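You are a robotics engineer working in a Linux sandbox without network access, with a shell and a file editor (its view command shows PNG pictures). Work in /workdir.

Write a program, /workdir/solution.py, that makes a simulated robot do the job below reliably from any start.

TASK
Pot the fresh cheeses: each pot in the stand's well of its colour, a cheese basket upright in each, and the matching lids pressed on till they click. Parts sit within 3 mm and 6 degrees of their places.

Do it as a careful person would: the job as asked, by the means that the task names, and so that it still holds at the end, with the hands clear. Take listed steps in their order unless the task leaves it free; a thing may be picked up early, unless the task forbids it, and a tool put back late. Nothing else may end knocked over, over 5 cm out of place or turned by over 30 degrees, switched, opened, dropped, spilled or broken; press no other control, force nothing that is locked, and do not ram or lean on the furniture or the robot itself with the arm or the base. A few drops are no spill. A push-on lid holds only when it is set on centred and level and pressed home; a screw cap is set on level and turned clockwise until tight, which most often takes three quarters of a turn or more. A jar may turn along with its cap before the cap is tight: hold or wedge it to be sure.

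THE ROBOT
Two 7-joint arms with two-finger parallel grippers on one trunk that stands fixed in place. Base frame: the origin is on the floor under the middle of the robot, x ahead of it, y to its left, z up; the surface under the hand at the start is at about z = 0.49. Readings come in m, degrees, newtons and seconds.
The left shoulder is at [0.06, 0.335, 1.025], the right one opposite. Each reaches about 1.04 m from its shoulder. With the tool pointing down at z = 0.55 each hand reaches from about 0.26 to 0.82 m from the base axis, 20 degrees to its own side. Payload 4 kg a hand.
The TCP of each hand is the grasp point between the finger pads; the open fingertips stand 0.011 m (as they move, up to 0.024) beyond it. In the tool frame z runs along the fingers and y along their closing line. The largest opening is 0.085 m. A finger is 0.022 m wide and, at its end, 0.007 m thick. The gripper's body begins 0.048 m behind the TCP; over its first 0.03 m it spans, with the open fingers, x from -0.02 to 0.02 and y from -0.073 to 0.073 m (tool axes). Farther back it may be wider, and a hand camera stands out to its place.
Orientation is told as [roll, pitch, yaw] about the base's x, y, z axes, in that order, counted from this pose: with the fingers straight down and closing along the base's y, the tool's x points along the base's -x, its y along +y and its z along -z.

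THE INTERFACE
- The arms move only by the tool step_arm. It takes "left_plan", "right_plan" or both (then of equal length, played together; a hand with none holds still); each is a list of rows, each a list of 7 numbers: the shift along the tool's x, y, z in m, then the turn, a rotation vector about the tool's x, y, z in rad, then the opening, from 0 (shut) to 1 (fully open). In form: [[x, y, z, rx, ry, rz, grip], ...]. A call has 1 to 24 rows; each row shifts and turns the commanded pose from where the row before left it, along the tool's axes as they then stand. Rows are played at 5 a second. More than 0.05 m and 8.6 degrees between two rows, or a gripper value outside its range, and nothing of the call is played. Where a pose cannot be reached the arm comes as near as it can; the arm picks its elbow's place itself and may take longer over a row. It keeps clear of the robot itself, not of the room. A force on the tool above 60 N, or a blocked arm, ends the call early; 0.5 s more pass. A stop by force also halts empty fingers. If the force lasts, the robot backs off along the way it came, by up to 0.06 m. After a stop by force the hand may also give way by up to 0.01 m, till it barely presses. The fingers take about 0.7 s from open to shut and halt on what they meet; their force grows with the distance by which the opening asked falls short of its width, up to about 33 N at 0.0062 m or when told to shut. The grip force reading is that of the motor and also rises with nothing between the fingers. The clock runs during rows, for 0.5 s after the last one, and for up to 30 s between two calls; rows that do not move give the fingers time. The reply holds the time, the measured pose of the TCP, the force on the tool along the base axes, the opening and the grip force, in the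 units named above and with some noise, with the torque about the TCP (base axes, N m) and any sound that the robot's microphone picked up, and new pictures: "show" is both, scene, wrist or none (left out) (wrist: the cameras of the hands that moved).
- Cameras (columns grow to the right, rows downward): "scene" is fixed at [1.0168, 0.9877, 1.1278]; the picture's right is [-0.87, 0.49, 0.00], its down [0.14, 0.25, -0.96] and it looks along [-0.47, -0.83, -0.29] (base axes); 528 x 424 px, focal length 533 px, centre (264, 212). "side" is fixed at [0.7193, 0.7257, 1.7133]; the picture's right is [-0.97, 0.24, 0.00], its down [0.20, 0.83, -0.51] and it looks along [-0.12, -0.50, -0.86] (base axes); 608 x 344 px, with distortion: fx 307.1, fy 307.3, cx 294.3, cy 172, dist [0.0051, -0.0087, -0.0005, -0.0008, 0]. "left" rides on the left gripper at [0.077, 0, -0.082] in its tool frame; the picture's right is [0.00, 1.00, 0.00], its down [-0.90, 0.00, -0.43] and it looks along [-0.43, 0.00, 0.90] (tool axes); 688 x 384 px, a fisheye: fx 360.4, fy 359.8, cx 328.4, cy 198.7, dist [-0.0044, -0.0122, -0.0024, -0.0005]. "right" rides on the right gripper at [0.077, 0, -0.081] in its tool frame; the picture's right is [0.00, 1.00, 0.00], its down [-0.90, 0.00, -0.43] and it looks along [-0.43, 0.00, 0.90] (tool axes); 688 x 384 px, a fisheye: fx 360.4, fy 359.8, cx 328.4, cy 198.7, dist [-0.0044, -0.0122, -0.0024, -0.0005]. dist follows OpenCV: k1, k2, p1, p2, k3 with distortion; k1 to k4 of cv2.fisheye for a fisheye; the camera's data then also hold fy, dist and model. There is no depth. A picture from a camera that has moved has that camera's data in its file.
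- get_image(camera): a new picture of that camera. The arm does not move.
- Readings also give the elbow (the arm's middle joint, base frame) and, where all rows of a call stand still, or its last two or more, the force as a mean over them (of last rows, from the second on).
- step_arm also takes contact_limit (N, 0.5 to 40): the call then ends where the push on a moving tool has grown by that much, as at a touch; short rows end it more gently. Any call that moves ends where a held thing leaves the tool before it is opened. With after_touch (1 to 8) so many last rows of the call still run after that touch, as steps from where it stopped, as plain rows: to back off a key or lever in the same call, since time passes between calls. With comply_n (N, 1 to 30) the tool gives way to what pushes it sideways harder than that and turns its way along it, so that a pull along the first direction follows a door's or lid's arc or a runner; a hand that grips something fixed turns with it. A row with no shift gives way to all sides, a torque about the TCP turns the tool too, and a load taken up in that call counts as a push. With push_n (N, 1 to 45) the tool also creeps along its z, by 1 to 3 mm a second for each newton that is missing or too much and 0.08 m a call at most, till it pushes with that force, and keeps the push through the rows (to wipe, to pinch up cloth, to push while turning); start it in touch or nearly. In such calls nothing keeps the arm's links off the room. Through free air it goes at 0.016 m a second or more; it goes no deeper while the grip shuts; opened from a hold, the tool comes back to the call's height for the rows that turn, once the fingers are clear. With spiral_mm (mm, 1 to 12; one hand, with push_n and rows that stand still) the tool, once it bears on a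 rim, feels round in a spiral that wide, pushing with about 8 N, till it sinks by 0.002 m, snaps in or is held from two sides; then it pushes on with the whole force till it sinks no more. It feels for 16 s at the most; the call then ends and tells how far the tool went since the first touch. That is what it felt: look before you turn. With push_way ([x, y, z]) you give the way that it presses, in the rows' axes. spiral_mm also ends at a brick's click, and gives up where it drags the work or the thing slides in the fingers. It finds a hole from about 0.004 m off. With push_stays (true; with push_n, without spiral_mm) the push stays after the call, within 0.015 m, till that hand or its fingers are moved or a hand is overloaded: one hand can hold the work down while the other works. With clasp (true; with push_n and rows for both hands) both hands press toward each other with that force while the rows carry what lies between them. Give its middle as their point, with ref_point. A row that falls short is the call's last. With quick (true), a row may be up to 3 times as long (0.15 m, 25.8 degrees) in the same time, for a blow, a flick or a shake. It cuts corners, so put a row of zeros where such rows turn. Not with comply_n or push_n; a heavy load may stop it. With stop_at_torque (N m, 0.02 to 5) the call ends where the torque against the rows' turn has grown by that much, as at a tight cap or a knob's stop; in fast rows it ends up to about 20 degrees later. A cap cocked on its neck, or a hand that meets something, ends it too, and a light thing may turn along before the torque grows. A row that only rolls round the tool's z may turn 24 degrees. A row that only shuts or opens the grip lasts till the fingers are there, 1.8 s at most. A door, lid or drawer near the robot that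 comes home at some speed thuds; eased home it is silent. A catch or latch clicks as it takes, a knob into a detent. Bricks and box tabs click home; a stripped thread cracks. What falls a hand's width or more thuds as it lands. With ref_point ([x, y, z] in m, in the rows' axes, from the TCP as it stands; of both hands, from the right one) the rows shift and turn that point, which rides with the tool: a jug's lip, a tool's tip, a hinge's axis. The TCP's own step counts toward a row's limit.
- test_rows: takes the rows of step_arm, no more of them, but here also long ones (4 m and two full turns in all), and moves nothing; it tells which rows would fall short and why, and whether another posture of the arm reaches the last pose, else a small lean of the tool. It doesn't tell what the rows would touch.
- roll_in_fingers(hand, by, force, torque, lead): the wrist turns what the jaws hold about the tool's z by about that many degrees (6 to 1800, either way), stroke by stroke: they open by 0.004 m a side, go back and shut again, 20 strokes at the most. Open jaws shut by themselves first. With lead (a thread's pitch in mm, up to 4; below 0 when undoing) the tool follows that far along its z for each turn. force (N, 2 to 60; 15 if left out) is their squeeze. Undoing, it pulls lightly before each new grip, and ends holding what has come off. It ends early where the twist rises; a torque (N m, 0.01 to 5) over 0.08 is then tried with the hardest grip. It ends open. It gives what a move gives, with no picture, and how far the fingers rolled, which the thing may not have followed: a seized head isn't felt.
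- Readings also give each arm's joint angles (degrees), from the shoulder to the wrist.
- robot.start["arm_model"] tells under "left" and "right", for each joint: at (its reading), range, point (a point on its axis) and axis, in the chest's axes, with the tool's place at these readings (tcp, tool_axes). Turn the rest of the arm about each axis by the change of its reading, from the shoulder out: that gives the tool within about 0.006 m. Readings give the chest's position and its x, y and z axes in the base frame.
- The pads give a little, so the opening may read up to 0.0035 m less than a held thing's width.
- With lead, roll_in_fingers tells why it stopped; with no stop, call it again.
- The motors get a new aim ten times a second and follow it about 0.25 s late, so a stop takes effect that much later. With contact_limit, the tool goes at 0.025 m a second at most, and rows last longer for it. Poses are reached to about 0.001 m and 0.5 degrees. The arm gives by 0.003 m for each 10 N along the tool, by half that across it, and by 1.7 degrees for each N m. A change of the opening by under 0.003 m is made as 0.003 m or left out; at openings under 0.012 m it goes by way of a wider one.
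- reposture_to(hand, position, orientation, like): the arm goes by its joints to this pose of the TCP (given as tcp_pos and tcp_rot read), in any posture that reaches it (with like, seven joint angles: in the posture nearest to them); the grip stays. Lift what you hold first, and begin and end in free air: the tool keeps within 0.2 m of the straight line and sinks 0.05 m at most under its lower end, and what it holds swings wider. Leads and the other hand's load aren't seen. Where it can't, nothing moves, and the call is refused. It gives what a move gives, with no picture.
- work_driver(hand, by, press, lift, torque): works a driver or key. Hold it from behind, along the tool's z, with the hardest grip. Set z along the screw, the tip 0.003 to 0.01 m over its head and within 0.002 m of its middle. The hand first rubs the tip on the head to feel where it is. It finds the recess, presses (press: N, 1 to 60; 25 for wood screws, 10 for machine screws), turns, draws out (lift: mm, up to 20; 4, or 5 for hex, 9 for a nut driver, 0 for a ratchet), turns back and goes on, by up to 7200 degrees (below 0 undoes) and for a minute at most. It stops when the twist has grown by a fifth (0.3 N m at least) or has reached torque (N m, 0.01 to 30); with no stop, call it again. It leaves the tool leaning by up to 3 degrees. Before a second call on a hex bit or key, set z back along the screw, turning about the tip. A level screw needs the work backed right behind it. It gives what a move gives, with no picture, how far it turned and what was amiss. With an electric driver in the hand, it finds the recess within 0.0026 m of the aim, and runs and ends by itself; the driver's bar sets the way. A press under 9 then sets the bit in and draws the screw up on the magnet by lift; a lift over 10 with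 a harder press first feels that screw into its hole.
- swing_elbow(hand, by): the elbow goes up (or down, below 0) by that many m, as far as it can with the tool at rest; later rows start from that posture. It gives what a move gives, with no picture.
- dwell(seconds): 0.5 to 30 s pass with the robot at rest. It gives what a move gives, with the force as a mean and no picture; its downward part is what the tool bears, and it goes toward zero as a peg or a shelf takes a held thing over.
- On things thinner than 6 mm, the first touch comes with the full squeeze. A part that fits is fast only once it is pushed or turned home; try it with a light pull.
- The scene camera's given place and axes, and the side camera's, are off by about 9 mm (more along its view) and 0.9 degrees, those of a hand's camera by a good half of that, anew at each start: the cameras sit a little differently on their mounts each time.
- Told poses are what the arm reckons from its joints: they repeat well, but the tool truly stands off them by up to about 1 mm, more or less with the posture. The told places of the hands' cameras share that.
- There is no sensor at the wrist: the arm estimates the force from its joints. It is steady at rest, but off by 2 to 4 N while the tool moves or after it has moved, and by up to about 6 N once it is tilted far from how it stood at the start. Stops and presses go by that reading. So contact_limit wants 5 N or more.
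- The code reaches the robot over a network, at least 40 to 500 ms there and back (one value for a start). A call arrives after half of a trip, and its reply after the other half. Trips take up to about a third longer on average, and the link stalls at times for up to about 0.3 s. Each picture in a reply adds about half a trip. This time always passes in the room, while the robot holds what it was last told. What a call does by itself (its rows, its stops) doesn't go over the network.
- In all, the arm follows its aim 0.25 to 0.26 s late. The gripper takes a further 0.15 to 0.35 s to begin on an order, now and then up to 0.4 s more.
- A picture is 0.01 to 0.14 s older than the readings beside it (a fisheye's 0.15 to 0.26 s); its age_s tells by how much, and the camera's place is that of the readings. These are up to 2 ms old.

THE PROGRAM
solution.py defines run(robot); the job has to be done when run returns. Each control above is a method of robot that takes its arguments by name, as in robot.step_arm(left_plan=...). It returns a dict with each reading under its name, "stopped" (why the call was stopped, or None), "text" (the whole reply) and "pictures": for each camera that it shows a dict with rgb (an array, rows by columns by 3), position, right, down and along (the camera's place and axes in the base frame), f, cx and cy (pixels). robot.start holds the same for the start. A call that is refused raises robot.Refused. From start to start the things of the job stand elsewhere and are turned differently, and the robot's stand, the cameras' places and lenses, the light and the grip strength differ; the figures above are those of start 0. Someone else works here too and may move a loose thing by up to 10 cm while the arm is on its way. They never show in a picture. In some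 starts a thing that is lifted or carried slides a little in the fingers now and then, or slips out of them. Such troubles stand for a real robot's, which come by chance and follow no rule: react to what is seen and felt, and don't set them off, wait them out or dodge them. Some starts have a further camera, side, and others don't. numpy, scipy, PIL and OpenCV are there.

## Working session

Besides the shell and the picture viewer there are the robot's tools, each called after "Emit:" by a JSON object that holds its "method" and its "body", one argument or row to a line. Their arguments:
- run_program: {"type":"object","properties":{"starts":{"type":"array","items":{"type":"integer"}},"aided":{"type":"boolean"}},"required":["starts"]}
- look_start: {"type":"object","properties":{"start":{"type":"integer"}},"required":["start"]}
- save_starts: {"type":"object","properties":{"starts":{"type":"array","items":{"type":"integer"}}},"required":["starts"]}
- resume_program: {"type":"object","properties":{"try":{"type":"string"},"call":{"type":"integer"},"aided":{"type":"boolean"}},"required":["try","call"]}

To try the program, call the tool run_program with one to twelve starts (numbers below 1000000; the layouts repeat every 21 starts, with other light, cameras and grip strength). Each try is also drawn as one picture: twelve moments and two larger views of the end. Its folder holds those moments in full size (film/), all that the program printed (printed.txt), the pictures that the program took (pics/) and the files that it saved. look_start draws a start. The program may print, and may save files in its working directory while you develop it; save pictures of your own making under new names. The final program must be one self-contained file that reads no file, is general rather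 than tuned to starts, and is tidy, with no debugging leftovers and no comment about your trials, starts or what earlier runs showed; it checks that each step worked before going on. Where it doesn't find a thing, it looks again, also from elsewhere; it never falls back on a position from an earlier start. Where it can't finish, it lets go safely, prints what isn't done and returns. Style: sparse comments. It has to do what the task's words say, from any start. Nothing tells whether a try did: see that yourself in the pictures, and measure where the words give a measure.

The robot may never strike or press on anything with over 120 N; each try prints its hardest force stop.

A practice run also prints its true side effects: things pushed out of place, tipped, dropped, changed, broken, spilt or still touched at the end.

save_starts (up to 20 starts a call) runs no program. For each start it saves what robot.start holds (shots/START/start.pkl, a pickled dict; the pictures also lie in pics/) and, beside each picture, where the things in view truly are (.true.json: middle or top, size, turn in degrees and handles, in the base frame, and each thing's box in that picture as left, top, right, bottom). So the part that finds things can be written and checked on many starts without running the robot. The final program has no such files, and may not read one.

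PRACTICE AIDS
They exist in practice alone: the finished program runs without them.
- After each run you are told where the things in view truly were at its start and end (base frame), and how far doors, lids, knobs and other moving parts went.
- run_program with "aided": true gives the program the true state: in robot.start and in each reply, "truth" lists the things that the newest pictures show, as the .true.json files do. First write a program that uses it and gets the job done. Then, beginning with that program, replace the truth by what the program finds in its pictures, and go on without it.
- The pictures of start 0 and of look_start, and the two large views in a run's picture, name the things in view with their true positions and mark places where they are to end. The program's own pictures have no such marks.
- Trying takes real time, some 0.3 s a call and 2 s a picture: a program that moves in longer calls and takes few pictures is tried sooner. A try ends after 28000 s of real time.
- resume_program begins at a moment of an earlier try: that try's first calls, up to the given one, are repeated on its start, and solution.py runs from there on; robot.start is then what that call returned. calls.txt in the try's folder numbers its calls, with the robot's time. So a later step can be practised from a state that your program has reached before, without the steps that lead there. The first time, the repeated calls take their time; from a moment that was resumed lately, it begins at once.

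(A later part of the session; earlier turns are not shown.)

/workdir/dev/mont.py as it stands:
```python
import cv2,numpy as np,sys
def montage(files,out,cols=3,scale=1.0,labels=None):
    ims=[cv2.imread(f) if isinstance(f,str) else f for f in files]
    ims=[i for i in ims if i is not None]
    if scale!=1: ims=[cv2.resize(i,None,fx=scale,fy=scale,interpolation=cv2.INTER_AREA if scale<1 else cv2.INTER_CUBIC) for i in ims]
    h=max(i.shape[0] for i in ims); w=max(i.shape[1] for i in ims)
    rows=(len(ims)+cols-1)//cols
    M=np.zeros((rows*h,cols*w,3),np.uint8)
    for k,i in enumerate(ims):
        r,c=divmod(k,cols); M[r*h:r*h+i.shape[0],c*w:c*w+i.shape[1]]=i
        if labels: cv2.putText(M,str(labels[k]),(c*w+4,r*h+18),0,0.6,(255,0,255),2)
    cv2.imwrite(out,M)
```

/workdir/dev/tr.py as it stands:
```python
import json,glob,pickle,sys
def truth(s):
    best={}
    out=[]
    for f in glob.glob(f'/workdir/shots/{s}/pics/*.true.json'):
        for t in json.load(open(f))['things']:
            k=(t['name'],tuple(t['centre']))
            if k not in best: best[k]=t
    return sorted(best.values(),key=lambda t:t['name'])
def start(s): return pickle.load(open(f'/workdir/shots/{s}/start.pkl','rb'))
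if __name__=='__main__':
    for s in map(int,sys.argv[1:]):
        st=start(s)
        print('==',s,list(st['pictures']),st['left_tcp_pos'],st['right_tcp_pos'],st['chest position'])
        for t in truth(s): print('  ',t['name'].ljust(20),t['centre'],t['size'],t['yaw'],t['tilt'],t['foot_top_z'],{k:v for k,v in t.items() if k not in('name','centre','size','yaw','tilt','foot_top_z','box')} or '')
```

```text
right 16.4 err [-0.2 -0.  -0.3] 0.22 [19.2, 31.0, 5.0, 71.8, 5.0, 52.6, -17.6] model [  0.6   53.56 -19.76] [0.267, -0.2639, 1.385] []
right 18.9 err [ 0.1 -0.4  0.2] 0.22 [33.2, 1.9, 4.0, 112.4, 17.2, 44.3, -39.1] model [  0.42  44.92 -39.7 ] [0.075, -0.3272, 1.4451] []
right 21.2 err [0.5 0.3 0.1] 0.17 [53.4, 23.9, -3.6, 83.4, 26.1, 60.5, -67.0] model [  0.56  60.59 -64.77] [0.1662, -0.1961, 1.4103] []
right 25.3 err [ 1.1  0.8 -0.3] 0.2 [1.0, 7.7, 5.1, 97.5, -0.9, 74.7, 41.1] model [ 0.49 74.87 40.27] [0.1171, -0.3341, 1.4421] []
left 28.0 err [ 0.1  0.7 -0.5] 0.24 [6.8, 40.1, -15.5, 68.3, 5.0, 74.9, 109.6] model [  0.61  74.66 117.13] [0.3291, 0.3029, 1.3479] []
left 30.7 err [0.2 1.  0. ] 0.36 [-8.4, 32.8, -11.5, 91.5, -23.2, 49.5, 83.1] model [ 0.52 51.23 90.28] [0.2828, 0.3691, 1.3789] []
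left 33.8 err [0.1 0.3 0. ] 0.2 [23.9, 40.6, 18.3, 63.2, -11.4, 74.4, -7.4] model [  0.63  73.75 -14.64] [0.314, 0.2239, 1.3429] []
left 36.0 err [-0.3  1.3 -0.2] 0.31 [15.3, 28.8, 20.2, 76.6, -12.8, 51.2, 6.4] model [ 0.58 50.03 -3.91] [0.259, 0.282, 1.3921] []
left 38.4 err [-0.4  1.1 -0.2] 0.11 [-15.3, 34.2, 14.4, 66.9, -22.2, 57.9, 33.9] model [ 0.62 55.97 27.76] [0.288, 0.3979, 1.3721] []
left 40.7 err [-0.3  0.7 -0.3] 0.17 [-24.6, 6.3, 16.1, 107.8, -24.1, 48.5, 53.5] model [ 0.44 47.6  50.88] [0.101, 0.355, 1.4429] []
left 43.1 err [-0.2 -0.4  0. ] 0.18 [-2.4, -2.9, -8.4, 117.0, 3.5, 40.6, -8.1] model [ 0.39 40.7  -9.61] [0.0381, 0.3342, 1.4449] []
real 58 cpu 1

start 108: the program ran to its end; ended at 45 s after 30 calls; force stops 0; side effects: none; picture: runs/005_start108/film.png
truly, at the start (base frame, m): pot stand middle [0.61, 0.13, 0.798], turned -90.0 degrees; red cheese pot middle [0.525, 0.299, 0.809], turned -17.0 degrees; cheese basket middle [0.394, 0.389, 0.792], turned 89.0 degrees; blue cheese pot middle [0.545, -0.025, 0.809], turned -90.0 degrees; cheese basket middle [0.547, -0.147, 0.813], turned 47.0 degrees; green cheese pot middle [0.707, -0.025, 0.809], turned 22.0 degrees; cheese basket middle [0.725, -0.169, 0.813], turned 166.0 degrees; yellow cheese pot middle [0.74, 0.331, 0.809], turned -79.0 degrees; cheese basket middle [0.626, 0.393, 0.813], turned 92.0 degrees; red pot lid middle [0.614, -0.229, 0.795], turned 77.0 degrees; blue pot lid middle [0.701, 0.481, 0.795], turned 29.0 degrees; green pot lid middle [0.58, 0.465, 0.795], turned -168.0 degrees; yellow pot lid middle [0.471, -0.254, 0.792], turned 145.0 degrees; black work board middle [0.6, 0.13, 0.777], turned -90.0 degrees
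truly, at the end (base frame, m): pot stand middle [0.61, 0.13, 0.798], turned -90.0 degrees; red cheese pot middle [0.525, 0.299, 0.809], turned -17.0 degrees; cheese basket middle [0.394, 0.389, 0.792], turned 89.0 degrees; blue cheese pot middle [0.545, -0.025, 0.809], turned -90.0 degrees; cheese basket middle [0.547, -0.147, 0.813], turned 47.0 degrees; green cheese pot middle [0.707, -0.025, 0.809], turned 22.0 degrees; cheese basket middle [0.725, -0.169, 0.813], turned 166.0 degrees; yellow cheese pot middle [0.74, 0.331, 0.809], turned -79.0 degrees; cheese basket middle [0.626, 0.393, 0.813], turned 92.0 degrees; red pot lid middle [0.614, -0.229, 0.795], turned 77.0 degrees; blue pot lid middle [0.701, 0.481, 0.795], turned 29.0 degrees; green pot lid middle [0.58, 0.465, 0.795], turned -168.0 degrees; yellow pot lid middle [0.471, -0.254, 0.792], turned 145.0 degrees; black work board middle [0.6, 0.13, 0.777], turned -90.0 degrees
left 2.5 err [-0.1  1.3  0.3] 0.24 [-25.4, 9.0, -13.2, 90.5, 2.1, 80.8, 151.8] model [  0.52  80.51 154.37] [0.116, 0.363, 1.4409] []
right 5.6 err [0.5 0.2 0.3] 0.22 [10.0, 54.6, -50.1, 52.5, 33.5, 85.8, 82.9] model [  0.66  81.53 104.09] [0.3961, -0.2788, 1.2731] []
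right 8.7 err [ 0.6 -0.2  0.2] 0.11 [-11.3, 42.6, -46.4, 87.0, 15.5, 43.2, 38.6] model [ 0.54 46.54 73.27] [0.334, -0.3929, 1.3379] []
right 12.0 err [0.3 0.7 0.7] 0.24 [22.5, 49.4, -14.1, 46.0, 12.7, 82.4, -32.7] model [  0.68  82.95 -26.68] [0.357, -0.2131, 1.3] []
right 13.9 err [0.9 1.  0.4] 0.12 [30.1, 44.8, -10.2, 47.0, 23.4, 68.7, -40.9] model [  0.68  68.2  -36.13] [0.3191, -0.1861, 1.3238] []
right 16.6 err [0.5 0.5 0.6] 0.11 [3.2, 30.4, -13.6, 73.6, 15.8, 52.5, -20.5] model [  0.59  51.87 -13.31] [0.2719, -0.3241, 1.388] []
right 19.1 err [0.2 0.5 0.3] 0.11 [4.7, -0.4, -15.7, 114.5, 12.6, 42.4, -28.0] model [  0.41  42.57 -28.17] [0.056, -0.3361, 1.4459] []
right 21.8 err [0.6 0.5 0. ] 0.12 [32.7, 21.1, -27.3, 90.5, 35.7, 60.7, -72.4] model [  0.52  56.53 -62.07] [0.188, -0.255, 1.419] []
right 25.3 err [ 0.4 -0.2  0. ] 0.44 [-33.2, 10.5, -35.2, 96.3, 5.9, 75.2, 33.4] model [ 0.49 74.96 40.38] [0.117, -0.3749, 1.4389] []
left 28.4 err [ 0.   0.4 -0.6] 0.16 [11.2, 42.2, -17.5, 64.7, 6.7, 75.9, 103.8] model [  0.62  76.17 112.26] [0.3369, 0.2812, 1.3382] []
left 31.4 err [0.1 1.2 0.3] 0.36 [-3.9, 32.8, -13.6, 91.7, -21.1, 46.1, 76.3] model [ 0.52 48.88 84.67] [0.2861, 0.3509, 1.3788] []
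left 34.6 err [-0.1  0.4  0. ] 0.15 [27.2, 42.7, 16.9, 59.1, -10.9, 76.3, -12.7] model [  0.64  75.94 -19.29] [0.3181, 0.204, 1.333] []
left 36.9 err [-0.1  0.5  0.7] 0.17 [19.8, 29.2, 18.4, 75.7, -8.3, 50.9, -1.7] model [  0.59  50.91 -10.89] [0.2569, 0.2651, 1.3911] []
left 39.6 err [-0.2  0.8  0.9] 0.17 [-10.0, 31.6, 14.1, 71.1, -19.7, 55.1, 28.7] model [ 0.6  53.36 22.21] [0.2779, 0.374, 1.3821] []
left 42.3 err [-0.1 -0.2  0.5] 0.17 [-18.1, 2.4, 14.2, 111.8, -19.8, 45.5, 43.7] model [ 0.42 44.97 42.26] [0.0771, 0.341, 1.445] []
left 44.9 err [ 0.2 -0.3 -0.2] 0.23 [2.9, -1.3, -13.5, 115.6, 10.2, 41.5, -22.4] model [  0.4   41.98 -23.76] [0.049, 0.3361, 1.4452] []
real 51 cpu 1

start 109: the program ran to its end; ended at 37 s after 30 calls; force stops 0; side effects: none; picture: runs/005_start109/film.png
truly, at the start (base frame, m): pot stand middle [0.591, 0.183, 0.798], turned -73.0 degrees; red cheese pot middle [0.484, 0.399, 0.809], turned 16.0 degrees; cheese basket middle [0.706, 0.493, 0.813], turned -165.0 degrees; blue cheese pot middle [0.545, 0.025, 0.809], turned -90.0 degrees; cheese basket middle [0.513, -0.117, 0.813], turned 156.0 degrees; green cheese pot middle [0.769, 0.138, 0.803], turned 115.0 degrees; cheese basket middle [0.612, -0.085, 0.813], turned 92.0 degrees; yellow cheese pot middle [0.655, 0.39, 0.809], turned -21.0 degrees; cheese basket middle [0.808, 0.279, 0.792], turned -88.0 degrees; red pot lid middle [0.686, -0.185, 0.795], turned 163.0 degrees; blue pot lid middle [0.609, 0.546, 0.795], turned -15.0 degrees; green pot lid middle [0.499, 0.5, 0.795], turned -94.0 degrees; yellow pot lid middle [0.516, -0.226, 0.789], turned -72.0 degrees; black work board middle [0.6, 0.18, 0.777], turned -90.0 degrees
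truly, at the end (base frame, m): pot stand middle [0.591, 0.183, 0.798], turned -73.0 degrees; red cheese pot middle [0.484, 0.399, 0.809], turned 16.0 degrees; cheese basket middle [0.706, 0.493, 0.813], turned -165.0 degrees; blue cheese pot middle [0.545, 0.025, 0.809], turned -90.0 degrees; cheese basket middle [0.513, -0.117, 0.813], turned 156.0 degrees; green cheese pot middle [0.769, 0.138, 0.803], turned 115.0 degrees; cheese basket middle [0.612, -0.085, 0.813], turned 92.0 degrees; yellow cheese pot middle [0.655, 0.39, 0.809], turned -21.0 degrees; cheese basket middle [0.808, 0.279, 0.792], turned -88.0 degrees; red pot lid middle [0.686, -0.185, 0.795], turned 163.0 degrees; blue pot lid middle [0.609, 0.546, 0.795], turned -15.0 degrees; green pot lid middle [0.499, 0.5, 0.795], turned -94.0 degrees; yellow pot lid middle [0.516, -0.226, 0.789], turned -72.0 degrees; black work board middle [0.6, 0.18, 0.777], turned -90.0 degrees
left 2.2 err [-0.5  0.4 -0.3] 0.3 [-32.5, 9.2, -21.6, 90.9, 3.4, 80.2, 150.4] model [  0.52  80.5  154.32] [0.112, 0.3701, 1.4401] []
right 5.1 err [ 0.3 -0.   0.2] 0.17 [16.8, 58.0, -49.9, 43.9, 34.9, 89.3, 81.2] model [ 0.68 85.73 99.61] [0.401, -0.2349, 1.252] []
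right 7.5 err [ 0.8 -0.8  0.8] 0.2 [-5.4, 44.6, -47.3, 83.7, 20.3, 43.8, 30.6] model [ 0.55 45.78 66.51] [0.3499, -0.3651, 1.3278] []
right 10.4 err [ 1.  -0.   0.6] 0.2 [26.8, 54.9, -16.5, 35.0, 15.5, 88.4, -36.4] model [  0.7   88.63 -30.52] [0.3691, -0.1802, 1.2682] []
right 11.8 err [0.9 0.6 0.4] 0.28 [34.8, 51.0, -10.2, 34.6, 24.5, 75.7, -41.8] model [  0.7   75.17 -38.29] [0.3309, -0.148, 1.29] []
right 14.0 err [ 0.4 -0.1  0.7] 0.12 [7.7, 32.3, -15.7, 70.8, 20.3, 54.9, -27.6] model [  0.6   53.69 -19.73] [0.282, -0.3059, 1.381] []
right 16.0 err [ 0.5 -0.3  0.4] 0.11 [12.5, 2.8, -17.7, 111.5, 19.0, 45.0, -40.9] model [  0.42  44.8  -39.5 ] [0.0791, -0.3319, 1.445] []
right 18.1 err [0.7 0.6 0.4] 0.12 [40.3, 26.2, -24.2, 82.4, 36.4, 65.0, -74.4] model [  0.56  60.49 -64.69] [0.2038, -0.2158, 1.404] []
right 21.2 err [1.  0.4 0.4] 0.28 [-22.4, 9.1, -22.2, 96.6, 3.4, 75.0, 36.5] model [ 0.49 74.89 40.21] [0.117, -0.36, 1.4409] []
left 23.8 err [-0.2 -0.1  0.4] 0.33 [3.4, 41.1, -22.9, 68.1, 10.1, 75.4, 106.0] model [  0.61  74.76 117.18] [0.335, 0.319, 1.3429] []
left 26.2 err [0.3 0.5 0.7] 0.04 [-14.2, 33.7, -20.5, 91.5, -16.8, 47.7, 78.2] model [ 0.52 51.3  90.26] [0.283, 0.3919, 1.3759] []
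left 29.1 err [0.6 0.1 0.4] 0.26 [20.2, 40.1, 10.9, 63.3, -6.5, 73.6, -10.3] model [  0.63  73.85 -14.58] [0.317, 0.2411, 1.346] []
left 30.9 err [0.1 0.4 0.7] 0.22 [10.1, 28.3, 11.3, 76.5, -6.1, 50.3, 1.7] model [ 0.58 50.09 -3.86] [0.2578, 0.3001, 1.3951] []
left 33.1 err [ 0.4 -0.   0.6] 0.29 [-18.6, 34.0, 7.8, 66.5, -17.2, 57.3, 30.9] model [ 0.62 56.05 27.72] [0.2819, 0.4111, 1.3731] []
left 35.1 err [-0.2  0.3  0.5] 0.17 [-32.9, 6.4, 6.9, 107.3, -22.8, 48.4, 52.3] model [ 0.44 47.55 50.79] [0.097, 0.3611, 1.443] []
left 37.3 err [0.2 0.1 0.5] 0.11 [-10.7, -2.8, -15.8, 116.8, 2.1, 40.5, -6.4] model [ 0.39 40.64 -9.52] [0.0372, 0.331, 1.4451] []
real 53 cpu 1

start 110: the program ran to its end; ended at 53 s after 30 calls; force stops 0; side effects: none; picture: runs/005_start110/film.png
truly, at the start (base frame, m): pot stand middle [0.61, 0.13, 0.798], turned -90.0 degrees; red cheese pot middle [0.499, 0.288, 0.809], turned -27.0 degrees; cheese basket middle [0.633, 0.496, 0.813], turned 111.0 degrees; blue cheese pot middle [0.521, -0.038, 0.809], turned -1.0 degrees; cheese basket middle [0.473, -0.231, 0.813], turned 87.0 degrees; green cheese pot middle [0.742, -0.016, 0.809], turned -174.0 degrees; cheese basket middle [0.631, -0.12, 0.813], turned -171.0 degrees; yellow cheese pot middle [0.769, 0.31, 0.803], turned 175.0 degrees; cheese basket middle [0.636, 0.349, 0.813], turned 103.0 degrees; red pot lid middle [0.758, -0.153, 0.793], turned 26.0 degrees; blue pot lid middle [0.465, 0.417, 0.795], turned 0.0 degrees; green pot lid middle [0.739, 0.498, 0.792], turned -82.0 degrees; yellow pot lid middle [0.579, -0.246, 0.795], turned 66.0 degrees; black work board middle [0.6, 0.13, 0.777], turned -90.0 degrees
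truly, at the end (base frame, m): pot stand middle [0.61, 0.13, 0.798], turned -90.0 degrees; red cheese pot middle [0.499, 0.288, 0.809], turned -27.0 degrees; cheese basket middle [0.633, 0.496, 0.813], turned 111.0 degrees; blue cheese pot middle [0.521, -0.038, 0.809], turned -1.0 degrees; cheese basket middle [0.473, -0.231, 0.813], turned 87.0 degrees; green cheese pot middle [0.742, -0.016, 0.809], turned -174.0 degrees; cheese basket middle [0.631, -0.12, 0.813], turned -171.0 degrees; yellow cheese pot middle [0.769, 0.31, 0.803], turned 175.0 degrees; cheese basket middle [0.636, 0.349, 0.813], turned 103.0 degrees; red pot lid middle [0.758, -0.153, 0.793], turned 26.0 degrees; blue pot lid middle [0.465, 0.417, 0.795], turned 0.0 degrees; green pot lid middle [0.739, 0.498, 0.792], turned -82.0 degrees; yellow pot lid middle [0.579, -0.246, 0.795], turned 66.0 degrees; black work board middle [0.6, 0.13, 0.777], turned -90.0 degrees
left 2.5 err [-0.2  0.4 -0.1] 0.25 [-54.4, 13.5, -50.3, 89.9, 10.3, 81.4, 143.3] model [  0.52  80.56 154.26] [0.108, 0.4109, 1.435] []
right 5.3 err [ 0.   0.4 -1.1] 0.27 [11.8, 52.8, -43.2, 52.8, 27.9, 84.2, 85.3] model [  0.66  81.43 104.09] [0.3869, -0.2691, 1.2832] []
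right 8.8 err [-0.2 -0.   0.4] 0.4 [-8.8, 40.6, -41.1, 87.4, 9.5, 42.2, 42.8] model [ 0.54 46.44 73.3 ] [0.326, -0.3782, 1.3471] []
right 12.7 err [-0.   0.6 -0.2] 0.14 [24.2, 49.0, -8.8, 46.3, 8.4, 82.0, -30.8] model [  0.68  82.83 -26.69] [0.3509, -0.2051, 1.3009] []
right 15.4 err [-0.3  0.5  0.2] 0.04 [32.9, 44.1, -2.9, 47.9, 17.5, 67.4, -38.4] model [  0.68  68.13 -36.17] [0.309, -0.176, 1.327] []
right 18.6 err [-0.1 -0.2  0.3] 0.11 [7.2, 29.7, -6.5, 74.2, 10.7, 51.6, -16.9] model [  0.59  51.8  -13.34] [0.267, -0.309, 1.391] []
right 21.7 err [-0.3  0.5 -0.4] 0.14 [12.2, -0.5, -8.4, 115.0, 12.9, 42.1, -28.3] model [  0.41  42.61 -28.31] [0.056, -0.3359, 1.446] []
right 24.9 err [-0.1  0.5 -0.6] 0.04 [37.3, 20.2, -20.8, 90.8, 33.0, 59.4, -70.4] model [  0.52  56.57 -62.13] [0.1768, -0.2479, 1.4208] []
right 28.9 err [ 0.4 -0.4 -0.1] 0.35 [-29.7, 10.0, -30.9, 96.4, 5.0, 75.2, 34.5] model [ 0.49 74.93 40.36] [0.118, -0.37, 1.4399] []
left 32.1 err [-0.6 -0.1  0.7] 0.22 [1.6, 46.5, -40.1, 64.1, 22.9, 78.7, 93.4] model [  0.63  76.44 112.28] [0.3631, 0.3281, 1.3171] []
left 35.6 err [0.4 0.7 0.6] 0.12 [-18.4, 38.0, -38.3, 90.6, 1.2, 44.2, 58.4] model [ 0.52 49.08 84.53] [0.2999, 0.4171, 1.359] []
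left 39.5 err [0.3 0.2 0.5] 0.2 [17.5, 42.6, -4.7, 58.4, 4.6, 75.8, -22.0] model [  0.65  76.23 -19.24] [0.333, 0.2501, 1.335] []
left 42.3 err [-0.2  0.4  1.1] 0.29 [6.7, 29.0, -3.5, 75.1, 7.1, 50.9, -12.4] model [  0.59  51.09 -10.83] [0.263, 0.3122, 1.3928] []
left 45.6 err [0.2 0.7 0.8] 0.26 [-22.6, 32.0, -8.2, 70.3, -3.6, 53.5, 18.2] model [ 0.6  53.56 22.05] [0.2629, 0.4199, 1.382] []
left 48.7 err [-0.5  0.4  0.5] 0.22 [-41.5, 3.1, -10.1, 111.1, -18.0, 45.1, 42.1] model [ 0.42 44.92 41.98] [0.0719, 0.3479, 1.445] []
left 51.9 err [-0.  -0.4  0.8] 0.29 [-19.4, -1.1, -34.9, 115.0, 9.0, 41.5, -20.9] model [  0.4   41.92 -23.57] [0.047, 0.3321, 1.445] []
real 57 cpu 1

start 111: the program ran to its end; ended at 45 s after 30 calls; force stops 0; side effects: none; picture: runs/005_start111/film.png
truly, at the start (base frame, m): pot stand middle [0.61, 0.23, 0.798], turned -90.0 degrees; red cheese pot middle [0.429, 0.327, 0.802], turned -13.0 degrees; cheese basket middle [0.545, 0.47, 0.813], turned -90.0 degrees; blue cheese pot middle [0.533, 0.046, 0.809], turned 66.0 degrees; cheese basket middle [0.527, -0.189, 0.799], turned 116.0 degrees; green cheese pot middle [0.795, 0.145, 0.797], turned -88.0 degrees; cheese basket middle [0.626, -0.026, 0.813], turned 134.0 degrees; yellow cheese pot middle [0.769, 0.276, 0.803], turned -42.0 degrees; cheese basket middle [0.681, 0.456, 0.813], turned 0.0 degrees; red pot lid middle [0.723, -0.107, 0.795], turned 142.0 degrees; blue pot lid middle [0.614, 0.593, 0.795], turned -73.0 degrees; green pot lid middle [0.508, 0.548, 0.795], turned -149.0 degrees; yellow pot lid middle [0.514, -0.09, 0.795], turned -21.0 degrees; black work board middle [0.6, 0.23, 0.777], turned -90.0 degrees
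truly, at the end (base frame, m): pot stand middle [0.61, 0.23, 0.798], turned -90.0 degrees; red cheese pot middle [0.429, 0.327, 0.802], turned -13.0 degrees; cheese basket middle [0.545, 0.47, 0.813], turned -90.0 degrees; blue cheese pot middle [0.533, 0.046, 0.809], turned 66.0 degrees; cheese basket middle [0.527, -0.189, 0.799], turned 116.0 degrees; green cheese pot middle [0.795, 0.145, 0.797], turned -88.0 degrees; cheese basket middle [0.626, -0.026, 0.813], turned 134.0 degrees; yellow cheese pot middle [0.769, 0.276, 0.803], turned -42.0 degrees; cheese basket middle [0.681, 0.456, 0.813], turned 0.0 degrees; red pot lid middle [0.723, -0.107, 0.795], turned 142.0 degrees; blue pot lid middle [0.614, 0.593, 0.795], turned -73.0 degrees; green pot lid middle [0.508, 0.548, 0.795], turned -149.0 degrees; yellow pot lid middle [0.514, -0.09, 0.795], turned -21.0 degrees; black work board middle [0.6, 0.23, 0.777], turned -90.0 degrees
left 1.9 err [-0.4  1.1 -0.4] 0.3 [-10.6, 8.3, 4.8, 91.3, -0.9, 80.6, 155.4] model [  0.52  80.52 154.35] [0.119, 0.3469, 1.4411] []
right 5.0 err [-0.6 -0.  -0.3] 0.24 [26.7, 60.5, -37.7, 31.6, 26.6, 92.9, 84.2] model [ 0.71 92.03 95.34] [0.389, -0.1723, 1.235] []
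right 8.0 err [-0.1 -1.   0.8] 0.19 [5.9, 43.4, -36.1, 79.2, 11.0, 43.7, 33.8] model [ 0.57 45.78 59.73] [0.3461, -0.307, 1.3329] []
right 11.5 err [-0.2 -0.3  0.2] 0.23 [31.8, 44.1, -6.1, 56.5, 6.5, 67.5, -38.8] model [  0.65  68.17 -35.62] [0.3111, -0.181, 1.3281] []
right 13.5 err [-0.2  0.4  0.9] 0.09 [44.3, 39.9, 4.2, 61.6, 19.9, 50.7, -51.9] model [  0.64  52.13 -52.92] [0.257, -0.145, 1.347] []
right 16.1 err [ 0.4 -0.5  0.3] 0.19 [20.6, 33.6, -1.5, 67.1, 11.9, 56.1, -26.2] model [  0.62  56.23 -25.35] [0.28, -0.2531, 1.3751] []
right 18.8 err [-0.7  0.1  0.3] 0.12 [35.0, 5.7, -2.2, 108.0, 20.9, 47.4, -48.7] model [  0.44  47.58 -48.33] [0.097, -0.31, 1.4431] []
right 21.4 err [-0.   0.5  0.3] 0.12 [55.3, 29.8, -6.2, 73.9, 27.5, 65.7, -69.4] model [  0.59  65.11 -66.18] [0.1831, -0.1622, 1.3902] []
right 25.2 err [-0.2 -0.9  0.6] 0.23 [-2.4, 7.6, 1.2, 97.4, -0.1, 74.8, 40.4] model [ 0.49 74.9  40.22] [0.1159, -0.3379, 1.4421] []
left 27.9 err [-0.2 -0.4 -0.4] 0.33 [10.0, 37.2, 0.4, 72.0, -5.4, 73.5, 121.9] model [  0.6   73.75 122.19] [0.312, 0.2908, 1.3602] []
left 30.9 err [-0.2  0.1 -0.5] 0.2 [-3.8, 32.1, 4.7, 91.7, -33.7, 55.4, 97.1] model [ 0.52 54.02 95.4 ] [0.2829, 0.35, 1.381] []
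left 34.4 err [-0.3 -0.7  0.5] 0.2 [26.3, 40.6, 32.8, 66.8, -21.3, 74.8, 4.0] model [ 0.62 72.23 -9.69] [0.3109, 0.213, 1.342] []
left 36.8 err [-0.   0.5 -0.1] 0.18 [16.3, 29.9, 31.7, 77.3, -24.1, 52.8, 19.1] model [ 0.58 49.89  3.31] [0.266, 0.2761, 1.388] []
left 39.4 err [-0.7  1.  -0.1] 0.28 [-13.9, 38.7, 28.9, 61.3, -35.3, 64.9, 43.9] model [ 0.63 59.34 32.55] [0.3162, 0.4001, 1.3512] []
left 42.0 err [-0.2  0.1 -0.6] 0.18 [-21.1, 11.4, 29.1, 102.7, -30.9, 53.9, 64.3] model [ 0.47 50.57 57.43] [0.1378, 0.367, 1.437] []
left 44.8 err [-0.6 -0.3 -0.1] 0.11 [3.6, -3.5, 7.9, 117.7, -2.4, 40.5, 5.9] model [ 0.39 40.48  5.71] [0.0349, 0.3369, 1.4449] []
real 60 cpu 1

start 115: the program ran to its end; ended at 38 s after 30 calls; force stops 0; side effects: none; picture: runs/005_start115/film.png
truly, at the start (base frame, m): pot stand middle [0.61, 0.23, 0.798], turned -90.0 degrees; red cheese pot middle [0.403, 0.332, 0.797], turned -80.0 degrees; cheese basket middle [0.522, 0.491, 0.813], turned -7.0 degrees; blue cheese pot middle [0.529, 0.042, 0.809], turned 167.0 degrees; cheese basket middle [0.547, -0.082, 0.813], turned 83.0 degrees; green cheese pot middle [0.77, 0.171, 0.803], turned 114.0 degrees; cheese basket middle [0.73, -0.048, 0.813], turned -87.0 degrees; yellow cheese pot middle [0.636, 0.507, 0.809], turned -65.0 degrees; cheese basket middle [0.813, 0.423, 0.792], turned 91.0 degrees; red pot lid middle [0.728, -0.125, 0.795], turned -158.0 degrees; blue pot lid middle [0.69, 0.603, 0.795], turned -53.0 degrees; green pot lid middle [0.54, 0.558, 0.795], turned 180.0 degrees; yellow pot lid middle [0.524, -0.17, 0.79], turned 10.0 degrees; black work board middle [0.6, 0.23, 0.777], turned -90.0 degrees
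truly, at the end (base frame, m): pot stand middle [0.61, 0.23, 0.798], turned -90.0 degrees; red cheese pot middle [0.403, 0.332, 0.797], turned -80.0 degrees; cheese basket middle [0.522, 0.491, 0.813], turned -7.0 degrees; blue cheese pot middle [0.529, 0.042, 0.809], turned 167.0 degrees; cheese basket middle [0.547, -0.082, 0.813], turned 83.0 degrees; green cheese pot middle [0.77, 0.171, 0.803], turned 114.0 degrees; cheese basket middle [0.73, -0.048, 0.813], turned -87.0 degrees; yellow cheese pot middle [0.636, 0.507, 0.809], turned -65.0 degrees; cheese basket middle [0.813, 0.423, 0.792], turned 91.0 degrees; red pot lid middle [0.728, -0.125, 0.795], turned -158.0 degrees; blue pot lid middle [0.69, 0.603, 0.795], turned -53.0 degrees; green pot lid middle [0.54, 0.558, 0.795], turned 180.0 degrees; yellow pot lid middle [0.524, -0.17, 0.79], turned 10.0 degrees; black work board middle [0.6, 0.23, 0.777], turned -90.0 degrees
left 2.5 err [-0.8  0.5  0.1] 0.1 [-41.4, 10.5, -32.7, 90.4, 5.7, 80.8, 148.1] model [  0.52  80.51 154.29] [0.1109, 0.383, 1.439] []
right 5.0 err [-0.1  1.  -0.3] 0.04 [29.6, 58.6, -23.5, 32.1, 14.4, 91.3, 88.1] model [ 0.71 91.67 95.35] [0.374, -0.158, 1.2459] []
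right 7.7 err [-0.2  0.1  0.2] 0.11 [13.7, 40.1, -21.1, 79.9, -5.1, 42.7, 45.2] model [ 0.57 45.57 59.79] [0.3231, -0.2721, 1.3482] []
right 10.6 err [ 0.3  0.7 -0.1] 0.15 [38.4, 44.0, 9.0, 56.4, -5.6, 67.9, -32.2] model [  0.65  67.98 -35.65] [0.2932, -0.1517, 1.3269] []
right 12.0 err [0.1 0.3 0.3] 0.23 [51.2, 40.4, 18.7, 62.1, 6.4, 49.2, -44.0] model [  0.64  52.04 -53.05] [0.2358, -0.1201, 1.344] []
right 14.3 err [-0.2  0.2  0.6] 0.27 [28.2, 33.5, 12.5, 67.7, 1.2, 55.2, -19.4] model [  0.62  56.07 -25.43] [0.2679, -0.2249, 1.3751] []
right 16.4 err [-0.3 -0.3  0.1] 0.26 [49.0, 5.4, 13.3, 108.6, 18.4, 46.5, -46.1] model [  0.44  47.59 -48.55] [0.091, -0.3031, 1.4438] []
right 18.6 err [-0.   0.7 -0.3] 0.27 [65.3, 29.4, 10.6, 74.7, 17.7, 62.9, -62.7] model [  0.59  65.11 -66.3 ] [0.1521, -0.1431, 1.391] []
right 21.8 err [ 0.7 -0.1  0.4] 0.2 [11.7, 7.8, 17.7, 97.6, -2.6, 75.2, 43.2] model [ 0.49 74.81 40.25] [0.1189, -0.324, 1.4411] []
left 24.4 err [-0.7 -0.5 -0.5] 0.19 [-5.5, 40.8, -30.1, 71.1, 14.8, 74.7, 107.3] model [  0.6   73.86 122.19] [0.3309, 0.362, 1.3449] []
left 26.8 err [-0.5  0.7  0. ] 0.37 [-23.8, 35.1, -27.0, 90.9, -11.5, 49.3, 79.1] model [ 0.52 54.09 95.32] [0.277, 0.432, 1.371] []
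left 29.7 err [-0.5 -0.2 -0.4] 0.21 [12.3, 38.6, 4.6, 65.9, -2.6, 72.3, -8.2] model [ 0.62 72.34 -9.68] [0.318, 0.2789, 1.353] []
left 31.4 err [-0.3  0.4  0.7] 0.14 [0.0, 27.9, 4.0, 76.8, -4.2, 49.8, 5.1] model [ 0.58 49.96  3.3 ] [0.2569, 0.3351, 1.396] []
left 33.6 err [-0.3  0.3  0.8] 0.14 [-27.7, 37.1, -0.3, 60.9, -13.2, 59.6, 31.9] model [ 0.63 59.43 32.45] [0.282, 0.4531, 1.36] []
left 35.7 err [-0.2 -0.   0.4] 0.26 [-47.4, 10.9, -2.9, 102.0, -22.5, 50.5, 56.5] model [ 0.47 50.51 57.27] [0.1099, 0.3918, 1.4381] []
left 37.9 err [-0.  -0.4  0.2] 0.14 [-25.3, -2.9, -19.5, 116.9, -5.1, 40.4, 8.7] model [ 0.39 40.42  5.7 ] [0.0359, 0.3248, 1.4449] []
real 53 cpu 1

start 116: the program ran to its end; ended at 43 s after 30 calls; force stops 0; side effects: none; picture: runs/005_start116/film.png
truly, at the start (base frame, m): pot stand middle [0.573, 0.14, 0.798], turned -85.0 degrees; red cheese pot middle [0.473, 0.311, 0.809], turned -69.0 degrees; cheese basket middle [0.607, 0.434, 0.813], turned -14.0 degrees; blue cheese pot middle [0.535, -0.099, 0.809], turned -80.0 degrees; cheese basket middle [0.549, -0.28, 0.799], turned -107.0 degrees; green cheese pot middle [0.798, 0.181, 0.797], turned 69.0 degrees; cheese basket middle [0.617, -0.109, 0.813], turned 45.0 degrees; yellow cheese pot middle [0.74, 0.321, 0.809], turned -111.0 degrees; cheese basket middle [0.614, 0.339, 0.813], turned 51.0 degrees; red pot lid middle [0.72, -0.196, 0.795], turned 146.0 degrees; blue pot lid middle [0.7, 0.442, 0.795], turned -38.0 degrees; green pot lid middle [0.44, 0.433, 0.791], turned -48.0 degrees; yellow pot lid middle [0.536, -0.18, 0.795], turned 79.0 degrees; black work board middle [0.601, 0.126, 0.777], turned -91.0 degrees
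truly, at the end (base frame, m): pot stand middle [0.573, 0.14, 0.798], turned -85.0 degrees; red cheese pot middle [0.473, 0.311, 0.809], turned -69.0 degrees; cheese basket middle [0.607, 0.434, 0.813], turned -14.0 degrees; blue cheese pot middle [0.535, -0.099, 0.809], turned -80.0 degrees; cheese basket middle [0.549, -0.28, 0.799], turned -107.0 degrees; green cheese pot middle [0.798, 0.181, 0.797], turned 69.0 degrees; cheese basket middle [0.617, -0.109, 0.813], turned 45.0 degrees; yellow cheese pot middle [0.74, 0.321, 0.809], turned -111.0 degrees; cheese basket middle [0.614, 0.339, 0.813], turned 51.0 degrees; red pot lid middle [0.72, -0.196, 0.795], turned 146.0 degrees; blue pot lid middle [0.7, 0.442, 0.795], turned -38.0 degrees; green pot lid middle [0.44, 0.433, 0.791], turned -48.0 degrees; yellow pot lid middle [0.536, -0.18, 0.795], turned 79.0 degrees; black work board middle [0.601, 0.126, 0.777], turned -91.0 degrees
left 2.8 err [-0.5  0.4  0.4] 0.17 [-19.9, 8.5, -6.4, 90.9, 0.8, 80.7, 153.3] model [  0.52  80.5  154.41] [0.116, 0.3561, 1.4411] []
right 5.8 err [-0.1  0.6 -0.1] 0.28 [9.9, 54.1, -48.9, 52.9, 32.4, 85.5, 83.6] model [  0.66  81.35 104.45] [0.3939, -0.2791, 1.275] []
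right 8.4 err [ 0.7 -0.3  0.1] 0.23 [-12.1, 42.6, -46.8, 87.3, 15.8, 43.0, 38.8] model [ 0.54 46.66 73.75] [0.3341, -0.396, 1.3369] []
right 11.5 err [-0.   0.5  0.2] 0.28 [22.0, 49.5, -14.3, 46.1, 12.9, 82.6, -32.4] model [  0.68  82.69 -26.35] [0.3581, -0.2159, 1.2991] []
right 13.2 err [-0.2  0.3  0.9] 0.11 [30.2, 44.1, -8.6, 48.3, 22.0, 67.7, -40.0] model [  0.68  67.84 -35.87] [0.315, -0.188, 1.3281] []
right 15.4 err [ 0.3 -0.   0.2] 0.24 [2.2, 30.4, -14.2, 73.9, 15.8, 52.1, -19.9] model [  0.59  51.8  -12.79] [0.272, -0.327, 1.389] []
right 17.7 err [-0.   0.4 -0.2] 0.29 [3.1, -0.5, -16.3, 114.8, 12.0, 41.9, -26.6] model [  0.41  42.44 -27.22] [0.0551, -0.336, 1.4459] []
right 20.0 err [0.1 0.5 0.1] 0.22 [31.9, 20.7, -27.8, 91.1, 35.9, 60.3, -72.3] model [  0.52  56.27 -61.75] [0.187, -0.2579, 1.4191] []
right 23.1 err [0.4 0.2 0.3] 0.24 [-23.9, 9.3, -24.0, 96.5, 3.7, 75.2, 36.2] model [ 0.49 74.95 40.34] [0.1169, -0.3619, 1.4399] []
left 26.1 err [ 0.3  0.1 -0.2] 0.12 [14.7, 41.9, -11.0, 64.1, 2.2, 76.1, 106.5] model [  0.63  76.35 111.89] [0.3319, 0.2639, 1.3392] []
left 28.8 err [0.1 0.  0. ] 0.11 [0.8, 32.5, -7.1, 91.4, -26.1, 47.4, 79.9] model [ 0.52 48.75 84.19] [0.2861, 0.3319, 1.3799] []
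left 31.8 err [ 0.3 -0.   0. ] 0.33 [29.8, 43.4, 22.5, 58.7, -15.0, 76.9, -10.6] model [  0.65  76.18 -19.64] [0.315, 0.19, 1.3292] []
left 34.4 err [ 0.1  0.1 -1. ] 0.29 [23.4, 30.0, 24.0, 75.6, -12.5, 51.3, 0.9] model [  0.59  51.03 -11.4 ] [0.258, 0.2511, 1.388] []
left 37.5 err [ 1.  -0.7  0.4] 0.24 [-6.4, 32.0, 19.5, 71.2, -23.3, 55.8, 30.6] model [ 0.6  53.22 21.72] [0.283, 0.361, 1.381] []
left 39.8 err [ 0.7 -0.5 -0.7] 0.26 [-11.9, 2.3, 19.9, 112.3, -19.9, 45.1, 43.3] model [ 0.42 44.78 41.45] [0.0772, 0.3399, 1.445] []
left 42.8 err [ 0.3  0.6 -0.2] 0.29 [8.8, -1.2, -8.1, 115.5, 10.5, 41.5, -23.2] model [  0.4   42.12 -24.74] [0.051, 0.3371, 1.4451] []
real 58 cpu 1
```

```bash
cd /workdir; ls -l --time-style=full-iso runs/005*/solution.py runs/005*/film.png | awk '{print $7,$9}' | cut -c1-8,19- | paste - - ; python3 -c "
import sys; sys.path.insert(0,'dev')
from tr import *
for s in range(40):
    st=start(s); print(s,[round(x) for x in st['left_joint angles']],[round(x) for x in st['right_joint angles']],st['left_tcp_rot'],len(st['pictures']),st['pictures']['left']['rgb'].shape[:2],st['pictures']['left']['f'])
" | awk 'NR<=24'
python3 -c "
import sys,glob,pickle; sys.path.insert(0,'dev')
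from mont import *
L=pickle.load(open('runs/005_start102/log.pkl','rb'))
ims=[r['pictures'][k['camera']]['rgb'][...,::-1].copy() for n,k,r in L if n=='get_image']
montage(ims,'v/a.png',3,0.9,list(range(14)))
"
```

```text
00:00:00 runs/005_start100/film.png	00:37:31 runs/005_start100/solution.py
00:00:00 runs/005_start101/film.png	00:37:57 runs/005_start101/solution.py
00:00:00 runs/005_start102/film.png	00:38:01 runs/005_start102/solution.py
00:00:00 runs/005_start103/film.png	00:37:31 runs/005_start103/solution.py
00:00:00 runs/005_start104/film.png	00:37:04 runs/005_start104/solution.py
00:00:00 runs/005_start105/film.png	00:37:27 runs/005_start105/solution.py
00:00:00 runs/005_start108/film.png	00:37:58 runs/005_start108/solution.py
00:00:00 runs/005_start109/film.png	00:37:05 runs/005_start109/solution.py
00:00:00 runs/005_start110/film.png	00:38:01 runs/005_start110/solution.py
00:00:00 runs/005_start111/film.png	00:37:05 runs/005_start111/solution.py
00:00:00 runs/005_start115/film.png	00:37:04 runs/005_start115/solution.py
00:00:00 runs/005_start116/film.png	00:37:31 runs/005_start116/solution.py
0 [5, 18, -31, 78, 9, 87, 145] [-18, 20, -56, 88, 16, 81, 141] [0.0, 0.0, 0.0] 4 (384, 688) 360.4
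1 [-1, 32, -39, 73, 19, 82, 143] [-35, 20, -74, 89, 20, 85, 140] [0.0, 0.0, 0.0] 4 (384, 688) 360.4
2 [13, 21, -25, 80, 9, 81, 142] [-35, 20, -74, 88, 19, 86, 141] [0.0, 0.0, 0.1] 4 (384, 688) 360.4
3 [6, 32, -32, 70, 16, 82, 144] [-30, 17, -66, 82, 15, 91, 145] [0.0, 0.0, 0.0] 4 (384, 688) 360.4
4 [-1, 17, -35, 86, 10, 80, 146] [-21, 29, -55, 83, 24, 81, 145] [0.0, 0.0, -0.1] 4 (384, 688) 360.4
5 [-4, 29, -39, 76, 18, 81, 146] [-34, 35, -79, 82, 34, 91, 138] [-0.1, 0.2, 0.1] 4 (384, 688) 360.4
6 [-12, 24, -40, 79, 15, 83, 153] [-1, 16, -36, 76, 10, 90, 146] [0.0, 0.0, 0.0] 4 (384, 688) 360.4
7 [12, 19, -24, 75, 8, 87, 144] [-48, 22, -88, 89, 22, 90, 140] [0.0, 0.0, 0.0] 4 (384, 688) 360.4
8 [-2, 27, -33, 78, 15, 78, 149] [-44, 30, -74, 93, 29, 79, 146] [0.0, 0.0, 0.0] 4 (384, 688) 360.4
9 [17, 22, -23, 76, 8, 83, 141] [-43, 32, -84, 82, 32, 94, 142] [0.0, 0.0, -0.1] 4 (384, 688) 360.4
10 [-14, 19, -32, 89, 10, 74, 161] [-22, 33, -62, 82, 29, 82, 140] [0.0, 0.0, -0.1] 4 (384, 688) 360.4
11 [10, 20, -30, 69, 10, 93, 142] [-15, 15, -50, 79, 12, 91, 146] [0.0, -0.1, -0.1] 4 (384, 688) 360.4
12 [-18, 23, -62, 88, 21, 81, 136] [-15, 16, -49, 85, 12, 85, 146] [0.0, 0.0, -0.1] 4 (384, 688) 360.4
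13 [-1, 13, -30, 79, 6, 90, 151] [8, 20, -31, 72, 10, 91, 142] [0.0, -0.1, -0.1] 4 (384, 688) 360.4
14 [6, 11, -20, 79, 4, 90, 154] [-18, 29, -54, 78, 23, 85, 145] [-0.1, 0.0, -0.1] 4 (384, 688) 360.4
15 [-6, 26, -37, 78, 16, 81, 150] [-27, 32, -66, 82, 29, 85, 141] [-0.1, -0.2, 0.1] 4 (384, 688) 360.4
16 [-18, 23, -62, 87, 20, 82, 136] [-36, 34, -80, 80, 33, 92, 140] [0.0, 0.0, 0.0] 4 (384, 688) 360.4
17 [-6, 26, -36, 78, 15, 81, 151] [-38, 35, -82, 82, 35, 92, 139] [0.0, 0.0, 0.0] 4 (384, 688) 360.4
18 [0, 11, -26, 80, 5, 90, 154] [-45, 18, -82, 86, 18, 91, 144] [0.0, 0.0, -0.1] 4 (384, 688) 360.4
19 [-10, 10, -34, 88, 6, 84, 156] [1, 16, -32, 79, 9, 88, 147] [0.0, 0.0, 0.0] 4 (384, 688) 360.4
20 [135, -41, 89, 93, 41, 89, 132] [13, 19, -24, 69, 8, 93, 144] [0.0, -0.1, 0.0] 4 (384, 688) 360.4
21 [-4, 13, -33, 83, 7, 86, 151] [-39, 22, -83, 83, 22, 94, 138] [-0.1, -0.1, -0.1] 4 (384, 688) 360.4
22 [10, 18, -26, 73, 8, 90, 145] [-35, 20, -76, 84, 20, 91, 140] [0.0, 0.0, 0.0] 4 (384, 688) 360.4
23 [15, 20, -24, 70, 8, 92, 143] [-23, 32, -64, 79, 28, 86, 141] [0.0, 0.0, -0.1] 4 (384, 688) 360.4
```

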